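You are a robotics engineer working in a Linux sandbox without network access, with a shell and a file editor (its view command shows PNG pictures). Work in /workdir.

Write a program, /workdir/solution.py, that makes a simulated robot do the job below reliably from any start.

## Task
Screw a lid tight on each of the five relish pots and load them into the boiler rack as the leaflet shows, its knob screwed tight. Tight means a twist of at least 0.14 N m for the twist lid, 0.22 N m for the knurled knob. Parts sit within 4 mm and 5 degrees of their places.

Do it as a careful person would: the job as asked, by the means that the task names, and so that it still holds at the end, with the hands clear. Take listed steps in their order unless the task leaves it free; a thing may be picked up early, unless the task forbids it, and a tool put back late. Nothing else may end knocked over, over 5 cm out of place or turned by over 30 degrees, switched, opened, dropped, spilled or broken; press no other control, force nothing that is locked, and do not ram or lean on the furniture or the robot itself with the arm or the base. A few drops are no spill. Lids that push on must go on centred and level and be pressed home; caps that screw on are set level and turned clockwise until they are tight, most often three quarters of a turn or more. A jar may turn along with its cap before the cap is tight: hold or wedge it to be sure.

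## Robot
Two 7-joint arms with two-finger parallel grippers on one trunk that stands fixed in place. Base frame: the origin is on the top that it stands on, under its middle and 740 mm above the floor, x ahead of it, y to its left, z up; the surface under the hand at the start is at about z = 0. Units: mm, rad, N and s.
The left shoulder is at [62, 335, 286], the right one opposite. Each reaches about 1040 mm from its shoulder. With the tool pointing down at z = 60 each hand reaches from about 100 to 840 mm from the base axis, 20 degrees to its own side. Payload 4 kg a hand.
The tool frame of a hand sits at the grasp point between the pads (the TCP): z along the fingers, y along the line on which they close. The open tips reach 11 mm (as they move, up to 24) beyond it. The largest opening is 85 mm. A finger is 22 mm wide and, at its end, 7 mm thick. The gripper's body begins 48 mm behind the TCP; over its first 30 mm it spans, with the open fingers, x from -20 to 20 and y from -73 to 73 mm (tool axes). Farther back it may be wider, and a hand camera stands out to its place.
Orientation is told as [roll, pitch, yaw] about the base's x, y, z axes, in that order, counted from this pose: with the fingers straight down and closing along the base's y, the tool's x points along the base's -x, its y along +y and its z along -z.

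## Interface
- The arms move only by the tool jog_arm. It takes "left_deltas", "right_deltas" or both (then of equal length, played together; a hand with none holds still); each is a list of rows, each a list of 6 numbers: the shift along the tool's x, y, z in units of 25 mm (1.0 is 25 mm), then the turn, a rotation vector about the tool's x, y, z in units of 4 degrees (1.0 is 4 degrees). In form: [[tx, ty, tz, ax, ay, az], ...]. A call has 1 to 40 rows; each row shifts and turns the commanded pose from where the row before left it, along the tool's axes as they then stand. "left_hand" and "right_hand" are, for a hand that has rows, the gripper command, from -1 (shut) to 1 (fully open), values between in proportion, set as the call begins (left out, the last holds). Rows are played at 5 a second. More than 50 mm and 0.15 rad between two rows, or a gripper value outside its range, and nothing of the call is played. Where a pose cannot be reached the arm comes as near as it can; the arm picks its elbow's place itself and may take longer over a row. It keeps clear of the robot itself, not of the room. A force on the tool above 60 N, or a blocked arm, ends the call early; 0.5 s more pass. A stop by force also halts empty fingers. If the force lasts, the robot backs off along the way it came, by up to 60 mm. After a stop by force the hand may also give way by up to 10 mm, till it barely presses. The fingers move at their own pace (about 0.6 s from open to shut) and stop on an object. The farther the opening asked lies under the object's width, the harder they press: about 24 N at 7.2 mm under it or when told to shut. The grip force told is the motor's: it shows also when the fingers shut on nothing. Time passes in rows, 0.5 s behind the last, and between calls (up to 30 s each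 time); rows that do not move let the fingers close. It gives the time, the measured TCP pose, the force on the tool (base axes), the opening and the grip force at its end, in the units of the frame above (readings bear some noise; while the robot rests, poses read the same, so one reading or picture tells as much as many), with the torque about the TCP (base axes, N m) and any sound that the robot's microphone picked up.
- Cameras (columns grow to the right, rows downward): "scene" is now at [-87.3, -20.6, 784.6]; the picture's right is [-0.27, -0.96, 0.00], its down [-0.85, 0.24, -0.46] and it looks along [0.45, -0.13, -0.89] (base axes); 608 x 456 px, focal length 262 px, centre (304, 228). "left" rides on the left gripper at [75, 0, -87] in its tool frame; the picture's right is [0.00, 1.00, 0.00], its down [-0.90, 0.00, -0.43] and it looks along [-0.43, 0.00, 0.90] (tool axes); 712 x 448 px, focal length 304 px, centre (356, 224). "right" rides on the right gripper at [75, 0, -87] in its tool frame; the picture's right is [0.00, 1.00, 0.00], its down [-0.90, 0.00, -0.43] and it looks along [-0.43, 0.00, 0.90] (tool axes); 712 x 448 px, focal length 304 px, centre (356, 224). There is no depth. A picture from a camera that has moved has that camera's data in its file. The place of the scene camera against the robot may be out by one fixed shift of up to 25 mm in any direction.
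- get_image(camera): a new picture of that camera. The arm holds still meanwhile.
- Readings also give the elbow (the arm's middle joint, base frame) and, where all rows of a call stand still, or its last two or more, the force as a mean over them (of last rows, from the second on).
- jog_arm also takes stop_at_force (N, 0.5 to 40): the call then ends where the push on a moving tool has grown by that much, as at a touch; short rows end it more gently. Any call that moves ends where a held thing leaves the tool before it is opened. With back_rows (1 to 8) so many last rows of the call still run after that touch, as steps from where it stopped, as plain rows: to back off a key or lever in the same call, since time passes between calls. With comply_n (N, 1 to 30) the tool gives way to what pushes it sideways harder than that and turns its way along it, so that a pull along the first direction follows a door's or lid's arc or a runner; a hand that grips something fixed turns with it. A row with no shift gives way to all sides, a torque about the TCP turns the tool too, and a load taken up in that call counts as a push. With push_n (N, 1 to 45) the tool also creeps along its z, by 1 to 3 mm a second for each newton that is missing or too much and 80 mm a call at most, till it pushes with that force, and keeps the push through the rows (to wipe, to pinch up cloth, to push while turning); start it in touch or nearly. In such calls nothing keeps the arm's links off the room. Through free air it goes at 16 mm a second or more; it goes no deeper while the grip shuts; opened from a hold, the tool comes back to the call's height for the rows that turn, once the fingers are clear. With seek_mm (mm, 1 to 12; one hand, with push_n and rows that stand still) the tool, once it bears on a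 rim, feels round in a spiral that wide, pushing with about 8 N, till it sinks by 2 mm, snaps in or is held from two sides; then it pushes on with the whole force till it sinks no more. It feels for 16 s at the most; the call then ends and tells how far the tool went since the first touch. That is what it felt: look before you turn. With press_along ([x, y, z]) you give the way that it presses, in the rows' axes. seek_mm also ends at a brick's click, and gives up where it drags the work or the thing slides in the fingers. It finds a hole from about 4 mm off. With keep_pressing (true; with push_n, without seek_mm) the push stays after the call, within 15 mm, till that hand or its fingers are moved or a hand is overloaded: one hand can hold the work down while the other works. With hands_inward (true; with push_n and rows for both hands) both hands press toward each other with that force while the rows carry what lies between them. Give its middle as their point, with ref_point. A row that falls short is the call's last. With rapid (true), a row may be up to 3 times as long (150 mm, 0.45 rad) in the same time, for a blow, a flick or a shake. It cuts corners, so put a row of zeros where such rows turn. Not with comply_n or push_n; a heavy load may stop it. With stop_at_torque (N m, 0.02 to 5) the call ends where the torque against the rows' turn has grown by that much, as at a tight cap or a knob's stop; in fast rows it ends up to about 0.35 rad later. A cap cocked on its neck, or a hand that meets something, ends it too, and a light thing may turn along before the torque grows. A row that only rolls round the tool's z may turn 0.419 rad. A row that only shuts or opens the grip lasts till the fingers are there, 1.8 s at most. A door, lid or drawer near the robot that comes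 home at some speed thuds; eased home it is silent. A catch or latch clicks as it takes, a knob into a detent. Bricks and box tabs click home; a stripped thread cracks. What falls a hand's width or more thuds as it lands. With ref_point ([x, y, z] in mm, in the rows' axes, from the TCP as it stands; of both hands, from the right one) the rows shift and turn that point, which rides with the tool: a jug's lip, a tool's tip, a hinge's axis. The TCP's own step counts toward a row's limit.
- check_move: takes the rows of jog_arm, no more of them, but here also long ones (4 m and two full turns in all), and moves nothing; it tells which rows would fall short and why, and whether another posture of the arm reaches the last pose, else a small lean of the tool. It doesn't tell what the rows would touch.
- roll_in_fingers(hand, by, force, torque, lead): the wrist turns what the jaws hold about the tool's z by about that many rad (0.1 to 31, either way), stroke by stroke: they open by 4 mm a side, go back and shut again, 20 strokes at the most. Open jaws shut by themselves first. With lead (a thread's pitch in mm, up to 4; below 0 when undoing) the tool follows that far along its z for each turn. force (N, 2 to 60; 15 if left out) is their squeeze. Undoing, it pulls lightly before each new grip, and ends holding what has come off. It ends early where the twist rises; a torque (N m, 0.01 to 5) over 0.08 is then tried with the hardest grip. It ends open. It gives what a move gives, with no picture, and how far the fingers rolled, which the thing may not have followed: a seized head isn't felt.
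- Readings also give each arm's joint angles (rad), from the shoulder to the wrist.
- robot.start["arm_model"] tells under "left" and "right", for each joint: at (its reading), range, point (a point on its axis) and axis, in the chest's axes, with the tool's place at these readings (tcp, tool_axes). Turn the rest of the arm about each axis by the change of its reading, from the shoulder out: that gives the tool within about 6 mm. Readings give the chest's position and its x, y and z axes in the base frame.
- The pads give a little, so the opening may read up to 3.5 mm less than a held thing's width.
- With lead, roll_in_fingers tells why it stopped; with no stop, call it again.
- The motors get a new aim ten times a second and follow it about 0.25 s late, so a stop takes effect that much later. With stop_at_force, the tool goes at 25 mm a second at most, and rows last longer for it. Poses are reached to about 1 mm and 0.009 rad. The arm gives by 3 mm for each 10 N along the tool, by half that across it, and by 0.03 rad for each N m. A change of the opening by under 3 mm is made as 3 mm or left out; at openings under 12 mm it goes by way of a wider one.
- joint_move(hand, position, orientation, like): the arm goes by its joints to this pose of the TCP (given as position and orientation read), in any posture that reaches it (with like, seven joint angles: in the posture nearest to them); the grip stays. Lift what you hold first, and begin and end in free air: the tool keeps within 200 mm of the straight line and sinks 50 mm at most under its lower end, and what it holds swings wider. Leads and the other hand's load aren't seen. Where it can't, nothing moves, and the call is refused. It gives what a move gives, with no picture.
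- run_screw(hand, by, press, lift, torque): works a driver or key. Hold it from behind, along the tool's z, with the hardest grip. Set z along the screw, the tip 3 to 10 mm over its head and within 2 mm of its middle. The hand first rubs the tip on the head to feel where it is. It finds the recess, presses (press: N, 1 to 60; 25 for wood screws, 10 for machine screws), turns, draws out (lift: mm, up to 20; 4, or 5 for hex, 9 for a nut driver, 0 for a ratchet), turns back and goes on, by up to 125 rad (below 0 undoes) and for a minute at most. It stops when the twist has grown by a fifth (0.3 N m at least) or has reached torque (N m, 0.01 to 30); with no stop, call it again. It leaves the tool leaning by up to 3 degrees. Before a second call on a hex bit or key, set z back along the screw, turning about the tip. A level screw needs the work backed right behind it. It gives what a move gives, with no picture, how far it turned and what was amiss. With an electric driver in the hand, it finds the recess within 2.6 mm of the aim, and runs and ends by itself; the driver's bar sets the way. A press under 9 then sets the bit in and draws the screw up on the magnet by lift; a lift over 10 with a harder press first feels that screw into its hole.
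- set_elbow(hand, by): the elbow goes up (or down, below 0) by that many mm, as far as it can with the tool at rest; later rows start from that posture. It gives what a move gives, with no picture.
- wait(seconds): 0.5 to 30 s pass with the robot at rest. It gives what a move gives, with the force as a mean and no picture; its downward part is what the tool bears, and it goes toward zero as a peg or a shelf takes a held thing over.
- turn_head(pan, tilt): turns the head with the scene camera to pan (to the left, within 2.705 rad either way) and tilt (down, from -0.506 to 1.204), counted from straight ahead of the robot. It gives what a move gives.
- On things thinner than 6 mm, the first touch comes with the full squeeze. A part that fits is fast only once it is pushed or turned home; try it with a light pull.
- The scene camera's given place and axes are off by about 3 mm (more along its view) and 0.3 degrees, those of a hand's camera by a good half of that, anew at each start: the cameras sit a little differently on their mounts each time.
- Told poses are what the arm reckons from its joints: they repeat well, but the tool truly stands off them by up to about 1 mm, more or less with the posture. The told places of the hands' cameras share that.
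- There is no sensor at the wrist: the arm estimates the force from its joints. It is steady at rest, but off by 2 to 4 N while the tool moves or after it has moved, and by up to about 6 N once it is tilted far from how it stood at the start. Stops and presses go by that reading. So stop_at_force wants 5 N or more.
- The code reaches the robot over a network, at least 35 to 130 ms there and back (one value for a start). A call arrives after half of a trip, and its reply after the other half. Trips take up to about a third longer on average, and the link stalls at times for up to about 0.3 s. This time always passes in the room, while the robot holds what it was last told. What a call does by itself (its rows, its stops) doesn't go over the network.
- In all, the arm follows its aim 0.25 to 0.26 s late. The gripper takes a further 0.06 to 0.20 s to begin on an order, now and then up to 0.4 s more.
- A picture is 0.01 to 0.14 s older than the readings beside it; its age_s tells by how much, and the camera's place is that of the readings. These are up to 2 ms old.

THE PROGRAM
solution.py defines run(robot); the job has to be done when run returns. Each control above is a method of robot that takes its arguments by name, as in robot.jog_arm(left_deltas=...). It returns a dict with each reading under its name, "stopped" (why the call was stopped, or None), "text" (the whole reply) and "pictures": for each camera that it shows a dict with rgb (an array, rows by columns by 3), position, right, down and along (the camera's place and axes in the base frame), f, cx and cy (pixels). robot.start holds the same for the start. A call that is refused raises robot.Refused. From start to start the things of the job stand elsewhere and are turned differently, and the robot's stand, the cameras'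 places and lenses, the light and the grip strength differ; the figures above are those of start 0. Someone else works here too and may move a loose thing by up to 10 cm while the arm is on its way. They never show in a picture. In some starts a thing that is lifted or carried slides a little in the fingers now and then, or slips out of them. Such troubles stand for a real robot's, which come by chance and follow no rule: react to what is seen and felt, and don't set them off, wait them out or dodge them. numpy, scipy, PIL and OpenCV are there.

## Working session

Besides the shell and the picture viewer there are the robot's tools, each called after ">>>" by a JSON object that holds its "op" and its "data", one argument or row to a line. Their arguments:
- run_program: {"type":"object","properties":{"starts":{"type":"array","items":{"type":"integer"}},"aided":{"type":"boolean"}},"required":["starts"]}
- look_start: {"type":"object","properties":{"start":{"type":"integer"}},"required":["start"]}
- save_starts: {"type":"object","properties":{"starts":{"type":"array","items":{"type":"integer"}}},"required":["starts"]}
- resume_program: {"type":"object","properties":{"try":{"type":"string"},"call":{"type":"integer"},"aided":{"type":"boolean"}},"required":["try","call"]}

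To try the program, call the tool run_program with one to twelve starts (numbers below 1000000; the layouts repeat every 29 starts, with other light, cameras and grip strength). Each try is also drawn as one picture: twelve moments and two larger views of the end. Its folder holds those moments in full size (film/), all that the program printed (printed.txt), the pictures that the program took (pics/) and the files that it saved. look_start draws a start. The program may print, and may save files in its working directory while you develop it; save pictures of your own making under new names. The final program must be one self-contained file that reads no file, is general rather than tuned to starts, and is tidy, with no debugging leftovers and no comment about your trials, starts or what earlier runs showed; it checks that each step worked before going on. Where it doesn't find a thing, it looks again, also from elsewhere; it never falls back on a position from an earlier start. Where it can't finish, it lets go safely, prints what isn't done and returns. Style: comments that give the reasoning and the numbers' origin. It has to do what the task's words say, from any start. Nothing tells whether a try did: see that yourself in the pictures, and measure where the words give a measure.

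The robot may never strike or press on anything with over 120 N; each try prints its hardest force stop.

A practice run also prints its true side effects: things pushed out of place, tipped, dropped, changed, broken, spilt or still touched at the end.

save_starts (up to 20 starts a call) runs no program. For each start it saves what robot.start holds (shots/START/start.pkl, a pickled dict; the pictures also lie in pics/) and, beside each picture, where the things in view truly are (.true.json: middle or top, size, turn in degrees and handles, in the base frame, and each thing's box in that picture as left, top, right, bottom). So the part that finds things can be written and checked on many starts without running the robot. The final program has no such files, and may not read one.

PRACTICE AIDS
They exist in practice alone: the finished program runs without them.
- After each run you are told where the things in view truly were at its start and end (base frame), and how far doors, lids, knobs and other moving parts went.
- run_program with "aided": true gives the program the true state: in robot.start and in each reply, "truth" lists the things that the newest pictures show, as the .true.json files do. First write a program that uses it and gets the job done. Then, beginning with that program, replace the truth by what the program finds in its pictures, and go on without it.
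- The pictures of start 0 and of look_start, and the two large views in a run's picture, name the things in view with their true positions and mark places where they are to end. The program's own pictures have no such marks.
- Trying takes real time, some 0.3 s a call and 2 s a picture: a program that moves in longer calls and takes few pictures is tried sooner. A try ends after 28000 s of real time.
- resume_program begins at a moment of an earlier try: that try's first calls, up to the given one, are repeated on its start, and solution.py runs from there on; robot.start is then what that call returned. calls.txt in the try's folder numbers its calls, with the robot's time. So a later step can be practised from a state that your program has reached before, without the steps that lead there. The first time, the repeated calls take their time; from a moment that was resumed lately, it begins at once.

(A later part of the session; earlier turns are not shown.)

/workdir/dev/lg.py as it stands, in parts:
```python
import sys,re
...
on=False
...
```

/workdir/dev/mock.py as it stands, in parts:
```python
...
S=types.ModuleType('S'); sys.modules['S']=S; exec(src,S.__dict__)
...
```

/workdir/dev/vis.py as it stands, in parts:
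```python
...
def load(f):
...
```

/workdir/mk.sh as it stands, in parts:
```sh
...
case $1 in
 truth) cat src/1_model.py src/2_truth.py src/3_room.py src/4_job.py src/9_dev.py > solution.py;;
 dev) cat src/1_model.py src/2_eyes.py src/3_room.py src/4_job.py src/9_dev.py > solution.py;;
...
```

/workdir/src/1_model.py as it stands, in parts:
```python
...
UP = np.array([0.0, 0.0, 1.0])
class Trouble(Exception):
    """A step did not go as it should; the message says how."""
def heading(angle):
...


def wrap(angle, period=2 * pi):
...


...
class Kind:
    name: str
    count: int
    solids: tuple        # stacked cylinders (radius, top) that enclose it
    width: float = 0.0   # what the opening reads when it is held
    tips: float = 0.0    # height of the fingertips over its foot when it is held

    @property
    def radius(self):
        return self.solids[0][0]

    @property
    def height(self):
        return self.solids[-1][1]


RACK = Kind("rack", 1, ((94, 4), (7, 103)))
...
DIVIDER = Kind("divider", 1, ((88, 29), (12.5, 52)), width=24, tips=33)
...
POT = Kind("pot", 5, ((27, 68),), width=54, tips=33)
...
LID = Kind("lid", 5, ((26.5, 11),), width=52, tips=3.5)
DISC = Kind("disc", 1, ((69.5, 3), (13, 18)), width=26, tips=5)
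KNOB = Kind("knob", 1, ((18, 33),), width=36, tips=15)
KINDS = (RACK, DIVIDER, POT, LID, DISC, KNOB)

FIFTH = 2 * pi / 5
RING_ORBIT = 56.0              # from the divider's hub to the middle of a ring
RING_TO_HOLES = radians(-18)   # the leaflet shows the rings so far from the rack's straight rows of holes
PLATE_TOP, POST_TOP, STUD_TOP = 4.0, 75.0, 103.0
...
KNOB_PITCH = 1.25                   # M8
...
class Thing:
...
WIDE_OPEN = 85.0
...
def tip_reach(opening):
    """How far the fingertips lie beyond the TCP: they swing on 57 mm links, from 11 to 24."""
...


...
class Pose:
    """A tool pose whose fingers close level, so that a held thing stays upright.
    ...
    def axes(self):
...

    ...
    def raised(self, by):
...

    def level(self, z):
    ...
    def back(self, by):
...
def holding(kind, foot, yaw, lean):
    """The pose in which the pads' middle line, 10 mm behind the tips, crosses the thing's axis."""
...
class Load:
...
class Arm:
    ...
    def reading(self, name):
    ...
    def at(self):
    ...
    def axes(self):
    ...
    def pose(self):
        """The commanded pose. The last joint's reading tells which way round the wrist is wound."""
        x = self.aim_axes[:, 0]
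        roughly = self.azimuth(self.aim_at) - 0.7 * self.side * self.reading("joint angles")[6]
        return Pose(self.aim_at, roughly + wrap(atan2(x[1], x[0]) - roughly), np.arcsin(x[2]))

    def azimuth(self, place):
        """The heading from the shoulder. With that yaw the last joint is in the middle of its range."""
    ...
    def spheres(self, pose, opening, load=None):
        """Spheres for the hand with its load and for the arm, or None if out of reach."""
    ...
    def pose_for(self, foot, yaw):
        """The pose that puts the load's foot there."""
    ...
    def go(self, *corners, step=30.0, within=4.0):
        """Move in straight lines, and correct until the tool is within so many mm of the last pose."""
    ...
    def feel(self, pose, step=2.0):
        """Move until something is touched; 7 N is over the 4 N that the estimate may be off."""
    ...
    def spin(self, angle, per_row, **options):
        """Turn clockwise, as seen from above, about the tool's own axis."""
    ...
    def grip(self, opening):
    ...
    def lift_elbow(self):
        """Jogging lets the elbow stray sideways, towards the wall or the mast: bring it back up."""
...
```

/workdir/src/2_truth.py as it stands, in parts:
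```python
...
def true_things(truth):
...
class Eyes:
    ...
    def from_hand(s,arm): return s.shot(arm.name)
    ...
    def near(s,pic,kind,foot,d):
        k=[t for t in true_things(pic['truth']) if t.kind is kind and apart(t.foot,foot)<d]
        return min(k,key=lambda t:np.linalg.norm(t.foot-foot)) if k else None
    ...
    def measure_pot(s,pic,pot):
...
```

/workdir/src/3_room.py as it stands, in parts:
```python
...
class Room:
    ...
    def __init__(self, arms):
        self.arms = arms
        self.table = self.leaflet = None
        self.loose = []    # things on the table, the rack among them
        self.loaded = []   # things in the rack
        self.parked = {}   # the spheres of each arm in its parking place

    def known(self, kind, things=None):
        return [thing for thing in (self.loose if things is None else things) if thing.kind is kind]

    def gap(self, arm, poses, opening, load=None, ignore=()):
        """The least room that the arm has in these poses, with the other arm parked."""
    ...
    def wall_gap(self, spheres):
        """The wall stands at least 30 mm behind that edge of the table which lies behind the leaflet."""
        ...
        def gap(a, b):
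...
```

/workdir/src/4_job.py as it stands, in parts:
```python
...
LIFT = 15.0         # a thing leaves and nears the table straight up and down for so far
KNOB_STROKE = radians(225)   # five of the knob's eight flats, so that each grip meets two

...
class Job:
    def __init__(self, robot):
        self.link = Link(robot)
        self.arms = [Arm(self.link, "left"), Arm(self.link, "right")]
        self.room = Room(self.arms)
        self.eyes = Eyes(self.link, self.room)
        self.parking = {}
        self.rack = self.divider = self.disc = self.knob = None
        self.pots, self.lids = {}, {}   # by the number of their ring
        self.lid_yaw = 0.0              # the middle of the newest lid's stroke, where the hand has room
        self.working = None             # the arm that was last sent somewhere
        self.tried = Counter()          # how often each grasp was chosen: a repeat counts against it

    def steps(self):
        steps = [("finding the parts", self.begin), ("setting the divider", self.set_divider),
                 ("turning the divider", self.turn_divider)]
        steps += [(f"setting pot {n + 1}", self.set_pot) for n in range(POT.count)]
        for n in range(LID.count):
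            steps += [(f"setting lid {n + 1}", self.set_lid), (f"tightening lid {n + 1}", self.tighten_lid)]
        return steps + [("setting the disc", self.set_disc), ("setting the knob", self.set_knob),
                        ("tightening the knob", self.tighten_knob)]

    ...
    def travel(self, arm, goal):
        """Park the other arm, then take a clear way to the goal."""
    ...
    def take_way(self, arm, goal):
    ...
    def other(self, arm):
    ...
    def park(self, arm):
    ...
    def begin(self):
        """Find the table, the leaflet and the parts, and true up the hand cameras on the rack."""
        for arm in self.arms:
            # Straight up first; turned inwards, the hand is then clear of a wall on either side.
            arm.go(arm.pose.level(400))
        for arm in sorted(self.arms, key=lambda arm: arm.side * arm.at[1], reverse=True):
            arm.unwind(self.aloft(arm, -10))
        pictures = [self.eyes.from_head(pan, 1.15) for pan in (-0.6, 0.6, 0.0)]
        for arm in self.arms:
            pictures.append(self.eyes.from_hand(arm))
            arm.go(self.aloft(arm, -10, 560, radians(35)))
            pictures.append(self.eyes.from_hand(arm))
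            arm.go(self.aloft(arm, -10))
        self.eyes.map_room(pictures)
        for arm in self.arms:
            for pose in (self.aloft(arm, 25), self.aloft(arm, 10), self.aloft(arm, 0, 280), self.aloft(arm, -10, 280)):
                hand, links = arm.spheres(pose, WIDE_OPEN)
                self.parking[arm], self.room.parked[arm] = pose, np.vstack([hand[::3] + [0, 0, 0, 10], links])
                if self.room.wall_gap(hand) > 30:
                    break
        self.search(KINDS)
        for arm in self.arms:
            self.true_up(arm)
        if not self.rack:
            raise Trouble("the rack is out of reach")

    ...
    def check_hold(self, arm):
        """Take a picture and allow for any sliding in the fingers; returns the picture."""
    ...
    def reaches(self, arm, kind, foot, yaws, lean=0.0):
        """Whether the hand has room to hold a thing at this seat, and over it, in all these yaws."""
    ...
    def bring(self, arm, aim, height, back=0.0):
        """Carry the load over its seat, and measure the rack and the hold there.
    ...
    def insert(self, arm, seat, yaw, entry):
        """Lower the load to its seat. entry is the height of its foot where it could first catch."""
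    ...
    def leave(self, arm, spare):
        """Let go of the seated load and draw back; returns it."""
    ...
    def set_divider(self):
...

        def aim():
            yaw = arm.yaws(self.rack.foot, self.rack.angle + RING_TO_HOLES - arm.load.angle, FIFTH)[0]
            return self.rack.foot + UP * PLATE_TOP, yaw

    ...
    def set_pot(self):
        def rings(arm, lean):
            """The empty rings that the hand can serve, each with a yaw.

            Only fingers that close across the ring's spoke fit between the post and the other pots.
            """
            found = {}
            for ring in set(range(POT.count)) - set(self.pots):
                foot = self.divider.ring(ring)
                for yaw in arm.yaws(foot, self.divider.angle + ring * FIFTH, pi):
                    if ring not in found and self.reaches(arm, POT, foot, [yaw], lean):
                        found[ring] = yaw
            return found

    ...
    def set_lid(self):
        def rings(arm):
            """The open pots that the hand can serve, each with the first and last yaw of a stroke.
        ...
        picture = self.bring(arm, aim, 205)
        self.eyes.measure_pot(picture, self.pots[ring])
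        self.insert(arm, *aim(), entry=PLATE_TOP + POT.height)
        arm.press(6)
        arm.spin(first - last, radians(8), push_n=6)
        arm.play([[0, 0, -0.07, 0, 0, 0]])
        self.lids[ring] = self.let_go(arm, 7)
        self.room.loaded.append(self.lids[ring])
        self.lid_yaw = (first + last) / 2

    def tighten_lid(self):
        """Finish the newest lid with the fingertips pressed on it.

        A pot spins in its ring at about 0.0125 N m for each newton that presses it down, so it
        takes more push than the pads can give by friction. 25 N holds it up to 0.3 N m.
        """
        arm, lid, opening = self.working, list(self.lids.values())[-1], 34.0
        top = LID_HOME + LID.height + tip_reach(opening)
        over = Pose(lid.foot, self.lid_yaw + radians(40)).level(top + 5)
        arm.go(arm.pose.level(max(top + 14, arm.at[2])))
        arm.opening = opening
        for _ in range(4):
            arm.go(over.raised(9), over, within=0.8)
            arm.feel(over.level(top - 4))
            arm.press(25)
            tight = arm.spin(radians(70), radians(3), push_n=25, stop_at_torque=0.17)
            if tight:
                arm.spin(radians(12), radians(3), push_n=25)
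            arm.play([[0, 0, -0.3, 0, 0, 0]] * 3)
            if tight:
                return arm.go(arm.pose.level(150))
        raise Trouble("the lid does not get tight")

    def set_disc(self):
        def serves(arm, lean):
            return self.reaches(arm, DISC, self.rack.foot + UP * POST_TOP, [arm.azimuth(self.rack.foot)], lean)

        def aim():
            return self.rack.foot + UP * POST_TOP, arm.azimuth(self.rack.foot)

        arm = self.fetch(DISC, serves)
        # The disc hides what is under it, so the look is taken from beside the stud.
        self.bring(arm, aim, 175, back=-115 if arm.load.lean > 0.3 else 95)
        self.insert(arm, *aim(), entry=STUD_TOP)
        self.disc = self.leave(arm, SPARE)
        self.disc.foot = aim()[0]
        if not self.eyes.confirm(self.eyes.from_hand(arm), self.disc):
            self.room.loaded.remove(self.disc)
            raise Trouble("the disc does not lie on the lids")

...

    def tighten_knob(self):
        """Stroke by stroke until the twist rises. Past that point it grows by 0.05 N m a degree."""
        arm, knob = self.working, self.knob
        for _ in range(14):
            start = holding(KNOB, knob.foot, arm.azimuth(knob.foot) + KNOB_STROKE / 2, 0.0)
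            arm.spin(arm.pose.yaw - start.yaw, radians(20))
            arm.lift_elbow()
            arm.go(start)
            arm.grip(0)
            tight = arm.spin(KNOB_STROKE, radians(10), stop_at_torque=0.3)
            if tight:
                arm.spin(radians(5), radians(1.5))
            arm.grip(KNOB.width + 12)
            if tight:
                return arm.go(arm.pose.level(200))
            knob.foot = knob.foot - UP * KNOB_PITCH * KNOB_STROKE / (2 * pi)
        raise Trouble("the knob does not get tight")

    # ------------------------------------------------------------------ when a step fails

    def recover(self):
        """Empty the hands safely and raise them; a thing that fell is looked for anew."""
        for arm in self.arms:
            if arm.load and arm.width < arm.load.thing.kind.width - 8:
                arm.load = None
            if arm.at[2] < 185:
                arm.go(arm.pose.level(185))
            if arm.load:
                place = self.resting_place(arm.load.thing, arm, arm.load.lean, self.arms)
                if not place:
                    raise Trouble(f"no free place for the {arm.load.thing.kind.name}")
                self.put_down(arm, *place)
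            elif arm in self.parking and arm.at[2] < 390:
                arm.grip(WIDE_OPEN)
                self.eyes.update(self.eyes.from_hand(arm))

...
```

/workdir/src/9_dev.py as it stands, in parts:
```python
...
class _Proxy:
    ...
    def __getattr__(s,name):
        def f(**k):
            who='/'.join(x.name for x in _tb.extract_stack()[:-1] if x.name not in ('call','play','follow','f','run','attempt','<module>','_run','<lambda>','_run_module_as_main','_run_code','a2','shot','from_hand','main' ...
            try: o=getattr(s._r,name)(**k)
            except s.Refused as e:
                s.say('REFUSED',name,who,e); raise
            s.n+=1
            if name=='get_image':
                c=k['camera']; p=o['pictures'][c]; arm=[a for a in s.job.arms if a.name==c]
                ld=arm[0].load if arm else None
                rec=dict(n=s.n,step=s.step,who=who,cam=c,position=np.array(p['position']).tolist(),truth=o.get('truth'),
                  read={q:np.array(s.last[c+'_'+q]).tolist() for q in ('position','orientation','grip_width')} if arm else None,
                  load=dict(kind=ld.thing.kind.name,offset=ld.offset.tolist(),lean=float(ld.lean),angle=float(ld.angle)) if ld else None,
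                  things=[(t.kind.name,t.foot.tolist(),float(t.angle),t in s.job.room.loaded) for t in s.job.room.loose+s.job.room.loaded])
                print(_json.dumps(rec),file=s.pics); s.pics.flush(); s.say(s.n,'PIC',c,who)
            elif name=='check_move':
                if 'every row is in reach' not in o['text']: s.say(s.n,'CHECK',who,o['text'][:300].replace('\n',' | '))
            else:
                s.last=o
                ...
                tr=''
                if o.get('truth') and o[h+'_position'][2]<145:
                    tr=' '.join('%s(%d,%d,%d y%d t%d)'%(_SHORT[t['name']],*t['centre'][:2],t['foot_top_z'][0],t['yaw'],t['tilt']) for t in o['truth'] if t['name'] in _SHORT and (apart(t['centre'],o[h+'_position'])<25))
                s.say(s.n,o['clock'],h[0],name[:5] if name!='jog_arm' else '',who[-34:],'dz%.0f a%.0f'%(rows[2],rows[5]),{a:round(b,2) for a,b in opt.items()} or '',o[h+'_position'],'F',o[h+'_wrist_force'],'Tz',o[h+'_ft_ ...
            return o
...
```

View /workdir/v/a.png

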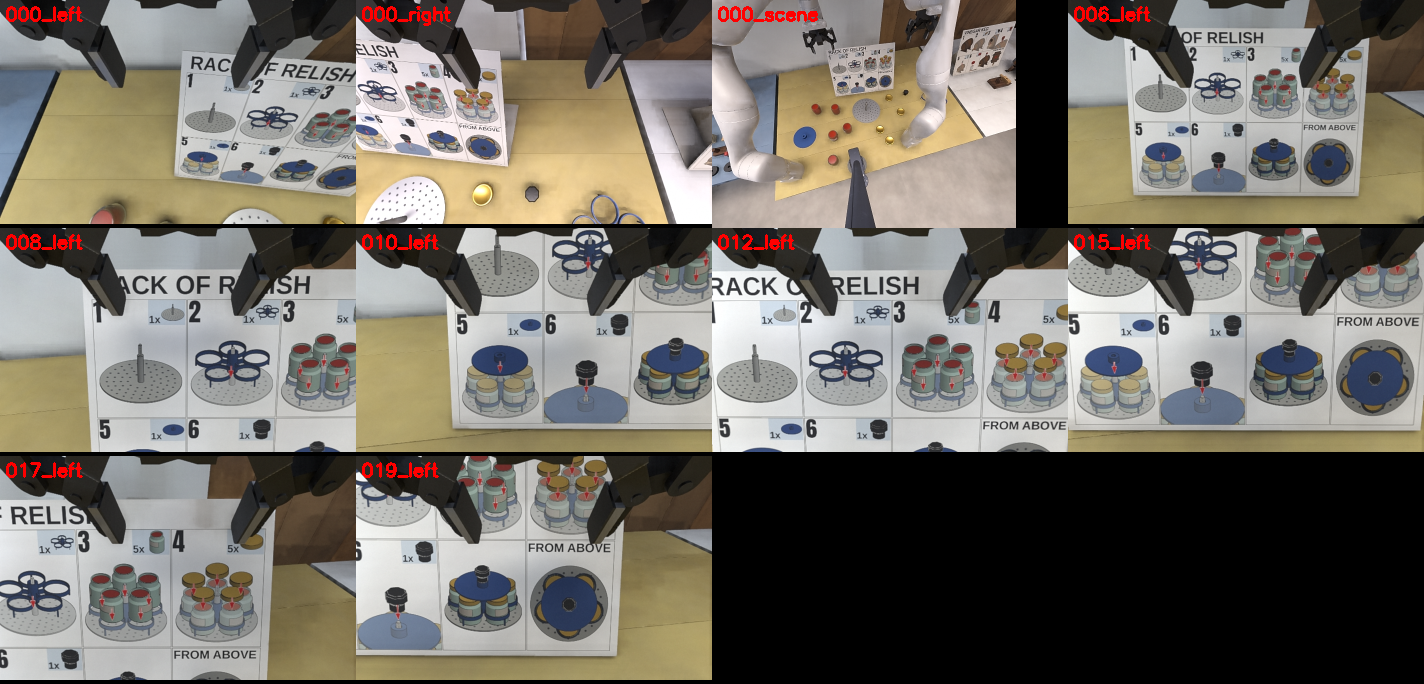

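```bash
cd /workdir; cat dev/mock.py dev/pm.sh; python dev/lg.py runs/018_start27/log.txt "the disc" | head -24
```

```text
"""Kinematic stand-in for the robot: checks the job's logic on all layouts with the truth stub."""
import sys,json,pickle,time,numpy as np,io,contextlib
from scipy.spatial.transform import Rotation as R
src=''.join(open('/workdir/src/'+f).read() for f in ['1_model.py','2_truth.py','3_room.py','4_job.py'])
import types
S=types.ModuleType('S'); sys.modules['S']=S; exec(src,S.__dict__)
NAME={v:k for k,v in S.NAMES.items()}
class Mock:
    class Refused(Exception): pass
    def __init__(s,n,jit=0,seed=0):
        s.start=d=pickle.load(open(f'/workdir/shots/{n}/start.pkl','rb')); th={}
        for c in ['scene','left','right']:
            for t in json.load(open(f'/workdir/shots/{n}/pics/000_{c}.true.json'))['things']: th[(t['name'],tuple(t['centre']))]=t
        s.leaf=[t for t in th.values() if t['name']=='leaflet']
        s.things=S.true_things(list(th.values())); rng=np.random.default_rng(seed)
        def free(p,k,me=None): return all(S.apart(p,o.foot)>k.radius+o.kind.radius+20 for o in s.things if o is not me) and np.hypot(*p[:2])>100+k.radius and all(S.apart(p,(60,y))>70+k.radius for y in(330,-330))
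        for k in S.KINDS:
            while sum(t.kind is k for t in s.things)<k.count:
                p=np.array([rng.uniform(150,420),rng.uniform(-400,400),0])
                if free(p,k): s.things.append(S.Thing(k,p))
        l=s.leaf[0]; b=S.heading(np.radians(l['yaw'])+np.pi/2); L=S.Leaflet(np.array([*l['centre'][:2],0])-96*b,b)
        if jit:
            for t in s.things:
                for _ in range(20):
                    p=t.foot+jit*rng.uniform(.4,1)*S.heading(rng.uniform(0,7))
                    if free(p,t.kind,t) and L.distance(p[None])[0]>t.kind.radius+20: t.foot=p; break
        s.a={}
        for h in('left','right'):
            s.a[h]=dict(at=np.array(d[h+'_position']),ax=R.from_euler('xyz',d[h+'_orientation']).as_matrix()@np.diag([-1.,1,-1]),w=85.,held=None,yaw=np.pi)
        s.t=0; s.calls=0; s.pics=0; s.knob=0; s.puts=0
    def truth(s):
        out=list(s.leaf)
        for t in s.things:
            c=t.foot+(6.3*S.heading(t.angle) if t.kind is S.DIVIDER else 0)
            out.append(dict(name=NAME[t.kind],centre=c.tolist(),foot_top_z=[t.foot[2],0],yaw=np.degrees(t.angle)+90*(t.kind is S.DIVIDER),tilt=0))
        return out
    def reply(s,stopped=None):
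        o=dict(stopped=stopped,text='',truth=s.truth()); s.calls+=1
        for h,a in s.a.items():
            side=1 if h=='left' else -1; az=np.arctan2(a['at'][1]-330*side,a['at'][0]-60)
            o[h+'_position']=a['at'].tolist(); o[h+'_orientation']=R.from_matrix(a['ax']@np.diag([-1.,1,-1])).as_euler('xyz').tolist()
            o[h+'_grip_width']=a['w']; o[h+'_joint angles']=[0]*6+[(az-a['yaw'])/(0.7*side)]
            o[h+'_wrist_force']=[0,0,0]; o[h+'_ft_torque']=[0,0,0]
            j=s.job.arms[h=='right'].joints(S.Pose(a['at'],a['yaw'],np.arcsin(a['ax'][2,0]))) if hasattr(s,'job') else None
            o[h+'_elbow']=(j[0] if j else np.zeros(3)).tolist()
        return o
    def turn_head(s,**k): s.t+=1.5; return s.reply()
    def wait(s,seconds): s.t+=seconds; return s.reply()
    def set_elbow(s,**k): return s.reply()
    def get_image(s,camera):
        s.pics+=1; o=s.reply(); o['pictures']={camera:s.start['pictures'][camera]}; return o
    def check_move(s,**k): s.calls+=1; return dict(text='every row is in reach')
    def joint_move(s,hand,position,orientation,like):
        a=s.a[hand]; a['at']=np.array(position); a['ax']=R.from_euler('xyz',orientation).as_matrix()@np.diag([-1.,1,-1]); a['yaw']=S.wrap(orientation[2]-np.pi); s.t+=8; return s.reply()
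    def support(s,t):
        r=[o for o in s.things if o.kind is S.RACK][0]
        if S.apart(r.foot,t.foot)>94: return 0
        return {S.DIVIDER:4,S.POT:4,S.LID:66.3,S.DISC:75,S.KNOB:100.7}[t.kind]
    def jog_arm(s,**k):
        h='left' if 'left_deltas' in k else 'right'; a=s.a[h]; rows=np.array(k[h+'_deltas'],float)
        assert 1<=len(rows)<=40,len(rows)
        if h+'_hand' in k:
            w=(k[h+'_hand']+1)/2*85; assert -1e-9<=w<=85+1e-9,w; s.t+=0.6
            if a['held'] and w>a['held'].kind.width:
                s.puts+=a['held'].foot[2]<2; a['held']=None
            for t in s.things:
                if w<t.kind.width and t.kind is not S.RACK and not a['held']:
                    p=S.holding(t.kind,t.foot,a['yaw'],np.arcsin(a['ax'][2,0]))
                    if np.linalg.norm(p.at-a['at'])<(9 if t.kind is S.KNOB else 4): a['held']=t; a['off']=a['ax'].T@(t.foot-a['at']); a['ang']=t.angle-a['yaw']
            a['w']=a['held'].kind.width if a['held'] else w
        s.t+=0.6; stop=None
        for r in rows:
            ang=np.radians(4*np.linalg.norm(r[3:])); assert np.linalg.norm(r[:3])<=2.0001 and ang<=(0.419 if np.abs(r[:5]).max()<1e-9 else 0.15),r
            a['at']=a['at']+a['ax']@r[:3]*25; a['ax']=a['ax']@R.from_rotvec(r[3:]*4,degrees=True).as_matrix(); s.t+=0.2
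            a['yaw']+=S.wrap(np.arctan2(a['ax'][1,0],a['ax'][0,0])-a['yaw'])
            t=a['held']
            if t:
                t.foot=a['at']+a['ax']@a['off']; t.angle=a['yaw']+a['ang']; z=s.support(t)
                if 'stop_at_force' in k and r[2]>0 and t.foot[2]<z: a['at'][2]+=z-t.foot[2]; t.foot[2]=z; stop='touch'; break
                if 'stop_at_force' in k and r[2]<0 and t.kind is S.KNOB: stop='touch'; break
                if t.kind is S.KNOB and 'stop_at_torque' in k:
                    s.knob+=4*r[5]
                    if s.knob>1945: stop='torque'; break
            elif 'stop_at_torque' in k: stop='torque'; s.t+=1; break
        return s.reply(stop)
def one(n,jit=0,seed=0,verbose=False):
    m=Mock(n,jit,seed); init=S.Job.__init__
    def i2(self,r): init(self,r); m.job=self
    S.Job.__init__=i2
    def map_room(self,pics):
        P=np.array([t.foot for t in m.things]); l=m.leaf[0]; b=S.heading(np.radians(l['yaw'])+np.pi/2); c=np.array([*l['centre'][:2],0])
        self.room.leaflet=S.Leaflet(c-96*b,b)
        T=json.load(open('/workdir/dev/tables.json'))[str(n)]; lo_,hi_=T[:2],T[2:]
        if abs(b[0])<.7:
            if b[1]>0: hi_[1]=lo_[1]+885
            else: lo_[1]=hi_[1]-885
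        self.room.table=S.Table(lo_,hi_); self.update(pics[0])
    S.Eyes.map_room=map_room
    log=[]
    pl=S.Job.plan
    def plan(self,thing,serves):
        g,st=pl(self,thing,serves); log.append('%s%s%s%s'%(thing.kind.name[:3],g.arm.name[0].upper(),'%d'%round(np.degrees(g.pose.lean)) if g.pose.lean else '','*' if st else '')); return g,st
    S.Job.plan=plan
    out=io.StringIO(); t0=time.time()
    with contextlib.redirect_stdout(out): S.run(m)
    S.Job.__init__=init; S.Job.plan=pl
    L=[l for l in out.getvalue().split('\n') if l and not l.startswith('LOAD')]
    ok=L[-1].startswith('The rack')
    if verbose or not ok or len(L)>1: print(n,seed,'OK' if ok else 'FAIL','t%d c%d p%d cpu%d'%(m.t,m.calls,m.pics,time.time()-t0),' '.join(log),[l[:70] for l in dict.fromkeys(L[:-1])],flush=True)
    return ok
if __name__=='__main__':
    jit=float(sys.argv[1]); seeds=eval(sys.argv[2]); starts=eval(sys.argv[3]) if len(sys.argv)>3 else range(29)
    r=[one(n,jit,seed,jit==0) for n in starts for seed in seeds]; print(sum(r),len(r))
#!/bin/bash
cd /workdir
export OMP_NUM_THREADS=1 OPENBLAS_NUM_THREADS=1
(timeout 560 python dev/mock.py "$1" "$2" "range(0,29,2)" > /tmp/m0 2>&1 &
timeout 560 python dev/mock.py "$1" "$2" "range(1,29,2)" > /tmp/m1 2>&1; wait)
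cat /tmp/m0 /tmp/m1 | sort -n | cut -c1-330
===== setting the disc call 326 real 1529 cpu 20 
328 614.6 l et_disc/fetch/pick/travel/take_way dz-9 a-56 {g: 1.0} [463.9, 391.8, 157.8] F [-0.5, -1.0, 2.0] Tz 0.11 w 85.1 0.1 
329 PIC left set_disc/fetch/pick 
330 616.6 l set_disc/fetch/pick/go dz103 a0 {g: -0.01} [463.8, 392.0, 55.5] F [0.9, -1.6, 1.5] Tz 0.12 w 42.5 0.0 D(464,392,0 y25 t0) 
331 PIC left set_disc/fetch/pick 
332 619.0 l set_disc/fetch/pick/feel dz27 a0 {force: 7} [464.0, 391.9, 27.6] F [-2.1, -0.3, 2.1] Tz 0.11 w 42.5 0.1 D(464,392,0 y25 t0) 
333 620.4 l set_disc/fetch/pick/grip dz0 a0 {g: -1.0} [463.9, 391.9, 28.9] F [-2.3, -0.2, 2.0] Tz 0.08 w 26.0 42.0 D(464,392,0 y25 t0) 
334 622.0 l set_disc/fetch/pick/go dz-15 a0 [464.3, 391.8, 43.5] F [-0.5, -0.8, 0.2] Tz -0.1 w 26.0 41.6 D(465,392,15 y25 t0) 
336 628.0 l set_disc/bring/travel/take_way dz-131 a67 [224.3, 63.7, 174.6] F [2.0, 1.3, 0.5] Tz -0.1 w 26.0 41.7 
337 PIC left set_disc/bring/check_hold 
>>> LOAD disc [-0.2 -0.8 -0.7] tilt 0 ang -1.0 
338 630.4 l set_disc/insert/go dz36 a-0 [274.4, -17.5, 138.4] F [-1.4, -0.1, 1.9] Tz 0.09 w 26.0 41.6 R(275,-17,0 y-98 t0) V(274,-11,4 y-170 t0) D(275,-18,110 y-43 t0) 
339 631.6 l set_disc/insert/go dz-0 a-0 [275.4, -17.6, 138.2] F [-1.0, -0.9, 2.0] Tz 0.1 w 26.0 41.5 R(275,-17,0 y-98 t0) V(274,-11,4 y-170 t0) D(276,-18,109 y-43 t0) 
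340 632.9 l set_disc/insert/go dz-0 a-0 [275.3, -17.6, 138.3] F [-1.0, -1.0, 1.9] Tz 0.1 w 26.0 42.3 R(275,-17,0 y-98 t0) V(274,-11,4 y-170 t0) D(276,-18,109 y-43 t0) 
341 634.1 l set_disc/insert/go dz-0 a-0 [274.3, -16.7, 139.1] F [-1.0, -2.7, 1.7] Tz -0.05 w 26.0 41.3 R(275,-17,0 y-98 t0) V(274,-11,4 y-170 t0) D(275,-17,110 y-42 t0) 
342 639.0 l set_disc/insert/feel dz38 a0 {force: 7} [274.8, -16.7, 103.9] F [-1.6, -0.3, 3.5] Tz 0.08 w 26.0 42.0 STOP r20 force R(275,-17,0 y-98 t0) V(274,-11,4 y-170 t0) D(275,-17,75 y-42 t0) 
343 640.2 l set_disc/leave/let_go/grip dz0 a0 {g: -0.01} [274.8, -16.7, 103.8] F [-1.8, -0.5, 3.2] Tz 0.09 w 42.5 0.0 R(275,-17,0 y-98 t0) V(274,-11,4 y-170 t0) D(275,-17,75 y-42 t0) 
344 641.9 l set_disc/leave/go dz-81 a0 [274.8, -16.6, 184.8] F [0.5, -1.7, 1.5] Tz 0.1 w 42.5 0.1 
345 PIC left set_disc 
```

```bash
cd /workdir; grep -n ">>>" runs/01[68]*/log.txt | grep -v "LOAD.*tilt 0" | cut -c1-200; python dev/lg.py runs/016_start27/log.txt "the disc" | head -14; grep -h "LOAD" runs/01[68]*/log.txt | awk '{print}' | cut -c1-70 | paste - - - | head -30
```

```text
runs/016_start27/log.txt:20:>>> table (np.float64(-40.0), np.float64(-640.0)) (np.float64(840.0), np.float64(590.0)) Leaflet(front=array([542.23385118, -23.30337852,   0.        ]), back=array([ 0.997
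runs/016_start27/log.txt:65:>>> LOAD pot [-0.   0.9 -0.6] tilt 1 ang 0.0
runs/016_start27/log.txt:95:>>> pot 3: no clear way for the right arm
runs/016_start27/log.txt:96:>>> pot 3: no clear way for the right arm
runs/016_start27/log.txt:97:>>> pot 3: no clear way for the right arm
runs/016_start27/log.txt:98:>>> pot 3: no clear way for the right arm
runs/016_start27/log.txt:99:>>> pot 3: no clear way for the right arm
runs/016_start27/log.txt:100:>>> Not done: pot 3, pot 4, pot 5, lid 1, lid 2, lid 3, lid 4, lid 5, the clamp disc, the knob
runs/018_start10/log.txt:20:>>> table (np.float64(-80.0), np.float64(-450.0)) (np.float64(1140.0), np.float64(430.0)) Leaflet(front=array([571.6330487 , 115.36530898,   0.        ]), back=array([0.087
runs/018_start10/log.txt:181:>>> LOAD lid [ 1.1 -1.2  0.4] tilt 1 ang 6.7
runs/018_start10/log.txt:412:>>> The rack is loaded.
runs/018_start11/log.txt:20:>>> table (np.float64(-40.0), np.float64(-740.0)) (np.float64(850.0), np.float64(500.0)) Leaflet(front=array([ 531.13156466, -205.0242518 ,    0.        ]), back=array([0.9
runs/018_start11/log.txt:102:>>> LOAD pot [-0.3 -0.2 -1.2] tilt 1 ang 3.7
runs/018_start11/log.txt:401:>>> The rack is loaded.
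runs/018_start15/log.txt:20:>>> table (np.float64(-40.0), np.float64(-530.0)) (np.float64(850.0), np.float64(700.0)) Leaflet(front=array([525.71556944, 154.69945697,   0.        ]), back=array([ 0.992
runs/018_start15/log.txt:183:>>> LOAD lid [ 0.2  0.2 -0.7] tilt 1 ang -0.3
runs/018_start15/log.txt:325:>>> LOAD knob [0.2 1.2 0.2] tilt 1 ang 0.6
runs/018_start15/log.txt:375:>>> The rack is loaded.
runs/018_start27/log.txt:20:>>> table (np.float64(-40.0), np.float64(-640.0)) (np.float64(840.0), np.float64(590.0)) Leaflet(front=array([542.23385118, -23.30337852,   0.        ]), back=array([ 0.997
runs/018_start27/log.txt:300:>>> LOAD lid [0.4 0.2 4.4] tilt 1 ang 2.9
runs/018_start27/log.txt:427:>>> The rack is loaded.
>>> LOAD divider [ 0.5 -0.7 -0.6] tilt 0 ang -0.0	>>> LOAD pot [-0.   0.9 -0.6] tilt 1 ang 0.0	>>> LOAD pot [ 0.2 -0.7  0.5] tilt 0 ang 0.3
>>> LOAD divider [ 0.2  0.6 -0.2] tilt 0 ang 0.9	>>> LOAD pot [-0.3  0.3 -0. ] tilt 0 ang 0.1	>>> LOAD pot [-0.3  0.3  0. ] tilt 0 ang -0.4
>>> LOAD pot [-0.3 -0.7 -0.3] tilt 0 ang 0.4	>>> LOAD pot [-0.6  0.8 -0.2] tilt 0 ang -0.4	>>> LOAD pot [-0.4 -0.3 -3.5] tilt 0 ang -0.7
>>> LOAD lid [ 0.7 -0.9 -0. ] tilt 0 ang 5.8	>>> LOAD lid [ 1.1 -1.2  0.4] tilt 1 ang 6.7	>>> LOAD lid [ 1.4 -0.2 -0.8] tilt 0 ang 0.4
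>>> LOAD lid [ 1.9 -1.  -0.1] tilt 0 ang -0.1	>>> LOAD lid [ 1.7 -0.6 -0.7] tilt 0 ang 0.2	>>> LOAD disc [ 1.  -0.5  0.2] tilt 0 ang 1.0
>>> LOAD knob [ 2.9 -1.8  0.1] tilt 0 ang -0.9	>>> LOAD divider [ 0.1 -0.6  0.1] tilt 0 ang 0.1	>>> LOAD pot [-0.9  0.5  0.2] tilt 0 ang 0.4
>>> LOAD pot [-0.5  0.2 -0.2] tilt 0 ang -0.0	>>> LOAD pot [-0.3 -0.2 -1.2] tilt 1 ang 3.7	>>> LOAD pot [-0.   0.6 -1.3] tilt 0 ang 5.0
>>> LOAD pot [-0.3  1.2 -0.8] tilt 0 ang 3.3	>>> LOAD lid [-0.  -0.2 -0.5] tilt 0 ang 0.0	>>> LOAD lid [ 0.3 -0.1  0.4] tilt 0 ang -0.2
>>> LOAD lid [-0.3  0.1  0.3] tilt 0 ang -0.1	>>> LOAD lid [-0.1 -0.2 -0.5] tilt 0 ang 0.9	>>> LOAD lid [ 0.2  0.2 -0.4] tilt 0 ang 4.9
>>> LOAD disc [-0.   0.1 -0.4] tilt 0 ang 0.2	>>> LOAD knob [-0.2  0.6 -0.2] tilt 0 ang 6.2	>>> LOAD divider [-0.3 -0.8 -0.3] tilt 0 ang -1.0
>>> LOAD pot [-0.3 -0.2 -0.3] tilt 0 ang 0.4	>>> LOAD pot [0.  0.5 0.1] tilt 0 ang 0.7	>>> LOAD pot [-0.1 -0.3 -0. ] tilt 0 ang 0.8
>>> LOAD pot [ 0.3  0.4 -0. ] tilt 0 ang 0.4	>>> LOAD pot [0.9 0.6 0.1] tilt 0 ang -0.2	>>> LOAD lid [-0.2  0.3 -0. ] tilt 0 ang 0.2
>>> LOAD lid [ 0.2  0.2 -0.7] tilt 1 ang -0.3	>>> LOAD lid [-0.1  0.9  0.5] tilt 0 ang 0.3	>>> LOAD lid [0.3 1.1 0.2] tilt 0 ang -0.3
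>>> LOAD lid [-0.5 -0.1  0.2] tilt 0 ang 0.2	>>> LOAD disc [ 0.2  0.5 -0.3] tilt 0 ang 0.4	>>> LOAD knob [0.2 1.2 0.2] tilt 1 ang 0.6
>>> LOAD divider [ 0.3 -0.5 -7.6] tilt 0 ang -9.0	>>> LOAD pot [ 0.1 -0.3 -0.4] tilt 0 ang 0.1	>>> LOAD pot [-0.2 -0.3 -0.4] tilt 0 ang 0.2
>>> LOAD pot [-0.2 -0.5  0. ] tilt 0 ang -0.2	>>> LOAD pot [ 0.6 -0.2 -0.1] tilt 0 ang -0.0	>>> LOAD pot [ 0.5  0.  -0.6] tilt 0 ang 0.1
>>> LOAD lid [-0.7 -0.8  0.4] tilt 0 ang -0.4	>>> LOAD lid [ 0.3 -0.4  0.3] tilt 0 ang 0.2	>>> LOAD lid [-1.2  0.1 -0.2] tilt 0 ang 0.0
>>> LOAD lid [ 0.5  0.2 -0.5] tilt 0 ang 0.4	>>> LOAD lid [0.4 0.2 4.4] tilt 1 ang 2.9	>>> LOAD disc [-0.2 -0.8 -0.7] tilt 0 ang -1.0
>>> LOAD knob [-1.2  0.1  0.1] tilt 0 ang -0.3		
```

```bash
cd /workdir; python - <<'E'
import re
p='src/1_model.py'; s=open(p).read()
s=s.replace('''KINDS = (RACK, DIVIDER, POT, LID, DISC, KNOB)
''','''KINDS = (RACK, DIVIDER, POT, LID, DISC, KNOB)
# A pot with its lid on is taken by the lid, with the tips just over the glass's shoulder.
CLOSED_POT = Kind("closed pot", 5, ((27, 70.3),), width=52, tips=53)
''')
s=s.replace('''        x = self.aim_axes[:, 0]
        roughly = self.azimuth(self.aim_at) - 0.7 * self.side * self.reading("joint angles")[6]
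        return Pose(self.aim_at, roughly + wrap(atan2(x[1], x[0]) - roughly), np.arcsin(x[2]))
''','''        x, y, z = self.aim_axes.T
        roughly = self.azimuth(self.aim_at) - 0.7 * self.side * self.reading("joint angles")[6]
        return Pose(self.aim_at, roughly + wrap(atan2(y[0], -y[1]) - roughly), atan2(x[2], -z[2]))
''')
s=s.replace('''    @property
    def pose(self):''','''    @property
    def twist(self):
        """The torque on the tool about the vertical. Its offset is steady only while the arm rests."""
        return float(self.reading("ft_torque")[2])

    @property
    def pose(self):''')
open(p,'w').write(s)

p='src/3_room.py'; s=open(p).read()
s=s.replace('''    def known(self, kind, things=None):''','''    def rest(self, arm, pose, opening, load=None):
        """Note where this arm keeps still while the other one works."""
        hand, links = arm.spheres(pose, opening, load)
        self.parked[arm] = np.vstack([hand[::3] + [0, 0, 0, 10], links])

    def known(self, kind, things=None):''')
s=s.replace("the spheres of each arm in its parking place","the spheres of each arm where it rests")
open(p,'w').write(s)

p='src/4_job.py'; s=open(p).read()
s=s.replace('''                hand, links = arm.spheres(pose, WIDE_OPEN)
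                self.parking[arm], self.room.parked[arm] = pose, np.vstack([hand[::3] + [0, 0, 0, 10], links])
                if self.room.wall_gap(hand) > 30:
                    break
''','''                self.parking[arm] = pose
                if self.room.wall_gap(arm.spheres(pose, WIDE_OPEN)[0]) > 30:
                    break
            self.room.rest(arm, self.parking[arm], WIDE_OPEN)
''')
s=s.replace('''            steps += [(f"setting lid {n + 1}", self.set_lid), (f"tightening lid {n + 1}", self.tighten_lid)]
''','''            steps += [(f"setting lid {n + 1}", self.set_lid), (f"tightening lid {n + 1}", self.tighten_lid),
                      (f"putting back pot {n + 1}", self.put_back)]
''')
a=s.index("    def tighten_lid(self):"); b=s.index("    def set_disc(self):")
s=s[:a]+'''    def across_spoke(self, arm, ring, lean=0.0):
        """A yaw in which the hand can hold a pot in this ring, or None.

        Only fingers that close across the ring's spoke fit between the post and the other pots.
        """
        foot = self.divider.ring(ring)
        yaws = arm.yaws(foot, self.divider.angle + ring * FIFTH, pi)
        return next((yaw for yaw in yaws if self.reaches(arm, POT, foot, [yaw], lean)), None)

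    def meetings(self, arm):
        """Where this hand can hold out a closed pot: its first pose there, and the other hand's.

        The other hand points straight away from its shoulder, which keeps its wrist untwisted.
        """
        helper = self.other(arm)
        for distance, inward in product((640, 690, 740), (62, 70, 54, 46, 38, 30)):
            yaw = -helper.side * radians(inward)
            foot = (helper.shoulder + distance * heading(yaw)) * [1, 1, 0] + UP * 160
            hold = Pose(foot + UP * 22, yaw, radians(85)).back(6)
            stroke = [holding(CLOSED_POT, foot, yaw + side * LID_STROKE / 2, 0.0) for side in (1, -1)]
            if (all(abs(pose.yaw - arm.azimuth(foot)) < radians(130) for pose in stroke)
                    and self.room.gap(arm, stroke, WIDE_OPEN) > 10):
                yield stroke[0], hold

    def lift_out(self, ring):
        """Take the newly closed pot by its lid and lift it clear of the rack; returns the hand."""
        pot, lid = self.pots[ring], self.lids[ring]
        for arm in (self.working, self.other(self.working)):
            yaw = self.across_spoke(arm, ring)
            if yaw is not None and any(self.meetings(arm)):
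                break
        else:
            raise Trouble("no hand can take the closed pot")
        arm.opening = CLOSED_POT.width + 8
        self.travel(arm, holding(CLOSED_POT, pot.foot, yaw, 0.0).level(190))
        closed = Thing(CLOSED_POT, pot.foot)
        if not self.eyes.measure_pot(self.eyes.from_hand(arm), closed):
            raise Trouble("the closed pot is not in its ring")
        pose = holding(CLOSED_POT, closed.foot, yaw, 0.0)
        arm.go(pose.level(arm.at[2]), pose.raised(24), within=0.8)
        if arm.feel(pose, 3.5) and arm.feel(pose):
            raise Trouble("the fingers do not pass beside the lid")
        arm.grip(0)
        if abs(arm.width - CLOSED_POT.width) > 3.5:
            raise Trouble("the fingers have missed the lid")
        arm.load = Load(closed, arm.axes.T @ (closed.foot - arm.at) * [1, 0, 1], 0.0, 0.0)
        self.room.loaded = [thing for thing in self.room.loaded if thing not in (pot, lid)]
        arm.go(pose.raised(40), step=8)
        arm.go(pose.level(215))
        return arm

    def tighten_lid(self):
        """Hold the pot with the other hand, and twist the newest lid until that hand feels it is tight.

        In its ring a pot spins at about 0.1 N m, and no second hand has room there, so it is lifted out.
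        """
        arm = self.working if self.working.load else self.lift_out(list(self.lids)[-1])
        helper = self.other(arm)
        first, hold = next(self.meetings(arm))
        foot = first.at - UP * (CLOSED_POT.tips + tip_reach(CLOSED_POT.width))
        self.travel(arm, first)
        self.check_hold(arm)
        arm.go(arm.pose_for(foot, first.yaw), within=0.8)
        self.room.rest(arm, arm.pose, CLOSED_POT.width, arm.load)
        try:
            helper.opening = WIDE_OPEN
            self.take_way(helper, hold.back(85))
            helper.go(hold.back(45), within=0.8)
            helper.go(hold, step=12, within=0.8)
            helper.grip(0)
            tight = abs(helper.width - POT.width) < 3.5 and self.twist_lid(arm, helper)
        finally:
            helper.grip(WIDE_OPEN)
            helper.go(helper.pose.back(85))
            self.park(helper)
            self.room.rest(arm, self.parking[arm], WIDE_OPEN)
        if not tight:
            raise Trouble("the lid does not get tight")

    @staticmethod
    def twist_lid(arm, helper):
        """The helper rests, so its reading of the twist is good to 0.02 N m; 0.14 N m are asked for."""
        for stroke in range(4):
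            if stroke:
                arm.grip(CLOSED_POT.width + 8)
                arm.spin(-turned, radians(20))
                arm.grip(0)
            slack, start = helper.twist, arm.pose.yaw
            for _ in range(4):
                arm.spin(LID_STROKE / 4, radians(4))
                print("TWIST", round(helper.twist - slack, 2))
                if slack - helper.twist > 0.2 and False:
                    return True
            turned = start - arm.pose.yaw
            if stroke: return True
        return False

    def put_back(self):
        def aim():
            return self.divider.ring(ring), yaw + wrap(self.divider.angle + ring * FIFTH - yaw, pi)

        arm, ring = self.working, list(self.lids)[-1]
        yaw = self.across_spoke(arm, ring)
        self.bring(arm, aim, 215)
        self.insert(arm, *aim(), entry=PLATE_TOP + 29)
        self.pots[ring] = self.leave(arm, 8)
        if not self.eyes.measure_pot(self.eyes.from_hand(arm), self.pots[ring]):
            raise Trouble("the closed pot does not stand in its ring")

'''+s[b:]
a=s.index('''        def rings(arm, lean):
            """The empty rings'''); b=s.index('''        def aim():
            return self.divider.ring(ring), yaw + wrap''')
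s=s[:a]+'''        def rings(arm, lean):
            """The empty rings that the hand can serve, each with a yaw."""
            yaws = {ring: self.across_spoke(arm, ring, lean) for ring in range(POT.count) if ring not in self.pots}
            return {ring: yaw for ring, yaw in yaws.items() if yaw is not None}

'''+s[b:]
s=s.replace('''        self.lid_yaw = 0.0              # the middle of the newest lid's stroke, where the hand has room
''','').replace('''        self.lid_yaw = (first + last) / 2
''','')
s=s.replace('''KNOB_STROKE = radians(225)''','''LID_STROKE = radians(60)     # the last 20 degrees of the thread, and what the pads give
KNOB_STROKE = radians(225)''')
a=s.index("    def tighten_knob(self):"); b=s.index("    # ------------------------------------------------------------------ when a step fails")
s=s[:a]+'''    def tighten_knob(self):
        """Stroke by stroke until the twist rises. Past that point it grows by 0.05 N m a degree.

        The torque's reading jumps while the arm moves, so a stop proves nothing. The drop of the
        reading as the resting hand lets go does; 0.22 N m are asked for.
        """
        arm, knob = self.working, self.knob
        for _ in range(18):
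            flats = (arm.azimuth(knob.foot) + KNOB_STROKE / 2 + 0.1 - arm.pose.yaw) // (pi / 4)
            start = holding(KNOB, knob.foot, arm.pose.yaw + flats * pi / 4, 0.0)
            if flats:
                arm.spin(arm.pose.yaw - start.yaw, radians(20))
            arm.lift_elbow()
            arm.go(start)
            arm.grip(0)
            stroke = start.yaw - arm.azimuth(knob.foot) + KNOB_STROKE / 2
            if arm.spin(stroke, radians(10), stop_at_torque=0.3):
                arm.spin(radians(5), radians(1.5))
            held = arm.twist
            arm.grip(KNOB.width + 12)
            if held - arm.twist > 0.35:
                return arm.go(arm.pose.level(200))
            knob.foot = knob.foot - UP * KNOB_PITCH * (start.yaw - arm.pose.yaw) / (2 * pi)
        raise Trouble("the knob does not get tight")

'''+s[b:]
s=s.replace('''            if arm.load:
                place = self.resting_place''','''            if arm.load and arm.load.thing.kind is CLOSED_POT:
                continue
            if arm.load:
                place = self.resting_place''')
open(p,'w').write(s)

p='src/2_truth.py'; s=open(p).read()
s=s.replace("k=[t for t in true_things(pic['truth']) if t.kind is kind and","k=[t for t in true_things(pic['truth']) if t.kind is (POT if kind is CLOSED_POT else kind) and")
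open(p,'w').write(s)
p='src/9_dev.py'; s=open(p).read()
s=s.replace("o[h+'_position'][2]<145:","(o[h+'_position'][2]<145 or 'tighten_lid' in who):")
s=s.replace("'Tz',o[h+'_ft_torque'][2],","'Tz',o[h+'_ft_torque'][2],*(['other',o[g+'_wrist_force'],o[g+'_ft_torque'][2]] if 'tighten_lid' in who else []),")
s=s.replace("                tr=''\n","                tr=''; g='left' if h=='right' else 'right'\n")
open(p,'w').write(s)

p='dev/mock.py'; s=open(p).read()
s=s.replace("o[h+'_ft_torque']=[0,0,0]","o[h+'_ft_torque']=[0,0,a.get('T',0)]")
s=s.replace("np.arcsin(a['ax'][2,0])","np.arctan2(a['ax'][2,0],-a['ax'][2,2])")
s=s.replace("np.arctan2(a['ax'][1,0],a['ax'][0,0])","np.arctan2(a['ax'][0,1],-a['ax'][1,1])")
s=s.replace("""            if a['held'] and w>a['held'].kind.width:
                s.puts+=a['held'].foot[2]<2; a['held']=None
""","""            if a['held'] and w>a['held'].kind.width:
                s.puts+=a['held'].foot[2]<2; a['held']=None; a['T']=0
""")
s=s.replace("""            a['w']=a['held'].kind.width if a['held'] else w
""","""            a['w']=a['held'].kind.width if a['held'] else w
            for t in s.things:
                if w<50 and t.kind is S.POT and not a['held']:
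                    if np.linalg.norm(S.holding(S.CLOSED_POT,t.foot,a['yaw'],0).at-a['at'])<4: a['held']=t; a['off']=a['ax'].T@(t.foot-a['at']); a['ang']=t.angle-a['yaw']; a['w']=52
                    elif np.linalg.norm(t.foot+[0,0,22]-a['at'])<10: a['w']=54
""")
s=s.replace("if s.knob>1945: stop='torque'; break","if s.knob>1945: stop='torque'; a['T']=.6; break\n                if t.kind is S.POT and r[5]>0: b=s.a['left' if h=='right' else 'right']; b['T']=b.get('T',0)-.03")
s=s.replace("if l and not l.startswith('LOAD')","if l and not l.startswith(('LOAD','TWIST'))")
open(p,'w').write(s)
E
python dev/mock.py 0 "[0]" "[0,15,2,8]"
```

```text
0 0 FAIL t343 c203 p44 cpu14 divR potR potR potR potL potR lidL ['tightening lid 1: no clear way for the right arm']
15 0 FAIL t335 c203 p44 cpu13 divR potR potR potL potR potL lidL ['tightening lid 1: no clear way for the right arm']
2 0 FAIL t356 c216 p46 cpu14 divR potL potL12 potR12 potL12 potL42* potL lidL ['tightening lid 1: no clear way for the right arm']
8 0 FAIL t335 c199 p44 cpu13 divR potL-20 potL potL potL potL-10 lidL ['tightening lid 1: no clear way for the right arm']
0 4
```

```bash
cd /workdir; sed -i 's/product((640, 690, 740), (62/product((665, 710, 755), (62/' src/4_job.py; dev/pm.sh 0 "[0]" | cut -c1-250
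```

```text
0 0 OK t1062 c557 p83 cpu27 divR potR potR potR potL potR lidL lidR lidR-20* lidL lidR-30* lidL lidR-30* lidL disL-20 knoR []
1 0 OK t925 c502 p77 cpu23 divR potL potL potL-20 potL potL lidL lidL lidL lidL lidL disL knoR []
2 0 OK t951 c519 p79 cpu24 divR potL potL12 potR12 potL12 potL42* potL lidL lidL lidL lidL lidL disR50 knoR []
3 0 OK t944 c526 p81 cpu26 divR24 potR potR potR potR potR-20 lidR lidR lidR lidR12* lidR lidL12* lidL disL-10 knoL []
4 0 OK t949 c517 p79 cpu23 divR34 potR potR potR potR potL lidR lidR lidR12* lidR lidR lidR disR knoL []
5 0 OK t992 c527 p79 cpu26 divR-10 potL potL potR potR potR lidL lidR lidL-10* lidL lidR lidL disL knoR []
6 0 OK t903 c503 p77 cpu25 divL-20 potL potL potL potL12 potL42* potL lidL lidL lidL lidL lidL disL42 knoL []
7 0 OK t1019 c540 p81 cpu28 divR potR potR potL potL-10 potR-20 lidR lidL lidL lidR-30* lidL lidR-10* lidR disL knoR []
8 0 OK t1015 c534 p81 cpu28 divR potL-20 potL potL potL potL-10 lidL lidL lidR lidR-30* lidL lidR-10* lidL disL knoL []
9 0 OK t944 c504 p77 cpu27 divL-10 potL potL potL potL potL lidL lidR lidR lidR lidL disL24 knoL []
10 0 OK t961 c541 p83 cpu29 divL65 potL potL potL potL24 potR lidR lidR lidR lidR12* lidR lidR12* lidR disR knoR12* knoR []
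11 0 OK t958 c510 p77 cpu25 divR-10 potR potR potR potL potR-10 lidR lidL lidL lidR lidR disL knoR []
12 0 OK t945 c506 p77 cpu26 divR potR potR potL potL-20 potL lidL lidL lidL lidR lidR disL knoR []
13 0 OK t966 c514 p77 cpu26 divR-10 potL potL-10 potL-10 potR24 potL-20 lidR lidR lidR lidL lidR disL knoR []
14 0 OK t926 c502 p77 cpu25 divR potR potL potL potL12 potL12 lidL lidL lidL lidL lidR disR34 knoR []
14 14
15 0 OK t949 c517 p79 cpu27 divR potR potR potL potR potL lidL lidL lidL lidL-20* lidL lidL disL knoL []
15 15
16 0 OK t1009 c547 p83 cpu28 divR34 potR potR potR potR-20 potL lidL lidL12* lidR lidL lidR lidR24* lidR disR knoL34* knoL []
17 0 OK t934 c504 p77 cpu25 divR potL potL-10 potL potL potL-10 lidL lidL lidL lidL lidR disL knoL []
18 0 OK t986 c525 p79 cpu26 divR potR potR potR potL potL-10 lidR lidL lidL lidR lidL disL knoR-30* knoL []
19 0 OK t978 c519 p79 cpu27 divR potR potR potL potL-10 potL-20 lidL lidL lidR lidR lidR-30* lidL disL-20 knoR []
20 0 OK t928 c507 p77 cpu26 divR potR potL potL12 potL potR12 lidR lidR lidL lidL lidL disR58 knoR []
21 0 OK t980 c532 p81 cpu28 divR34 potR potR potR potL potL-10 lidR lidR lidR lidR12* lidR lidL24* lidR disR knoR []
22 0 OK t960 c508 p77 cpu24 divR potL potL potR-10 potL potL lidR lidR lidR lidR lidR disL knoL []
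23 0 OK t945 c517 p79 cpu25 divR potR potL potL12 potL potL34* potL lidL lidL lidL lidL lidL disR34 knoL []
24 0 OK t939 c515 p79 cpu25 divR34 potR potR potR potL potL lidL lidL lidR lidR lidR12* lidR disR knoR []
25 0 OK t971 c521 p79 cpu25 divR42 potR potR potR-10 potR potL lidL lidR lidR lidL lidR disL-20 knoL12* knoL []
26 0 OK t995 c525 p79 cpu26 divR potL potL-10 potR-10 potL potR-30* potL lidR lidR lidR lidR lidR disL knoL []
27 0 OK t980 c521 p79 cpu26 divR potL potL potL-10 potL potR-10 lidR lidL lidR lidR-30* lidL lidL disL knoL []
28 0 OK t938 c515 p79 cpu26 divR34 potR potR potR potR-10 potR lidR lidR lidR lidL12* lidR lidR disR-20 knoR []
```

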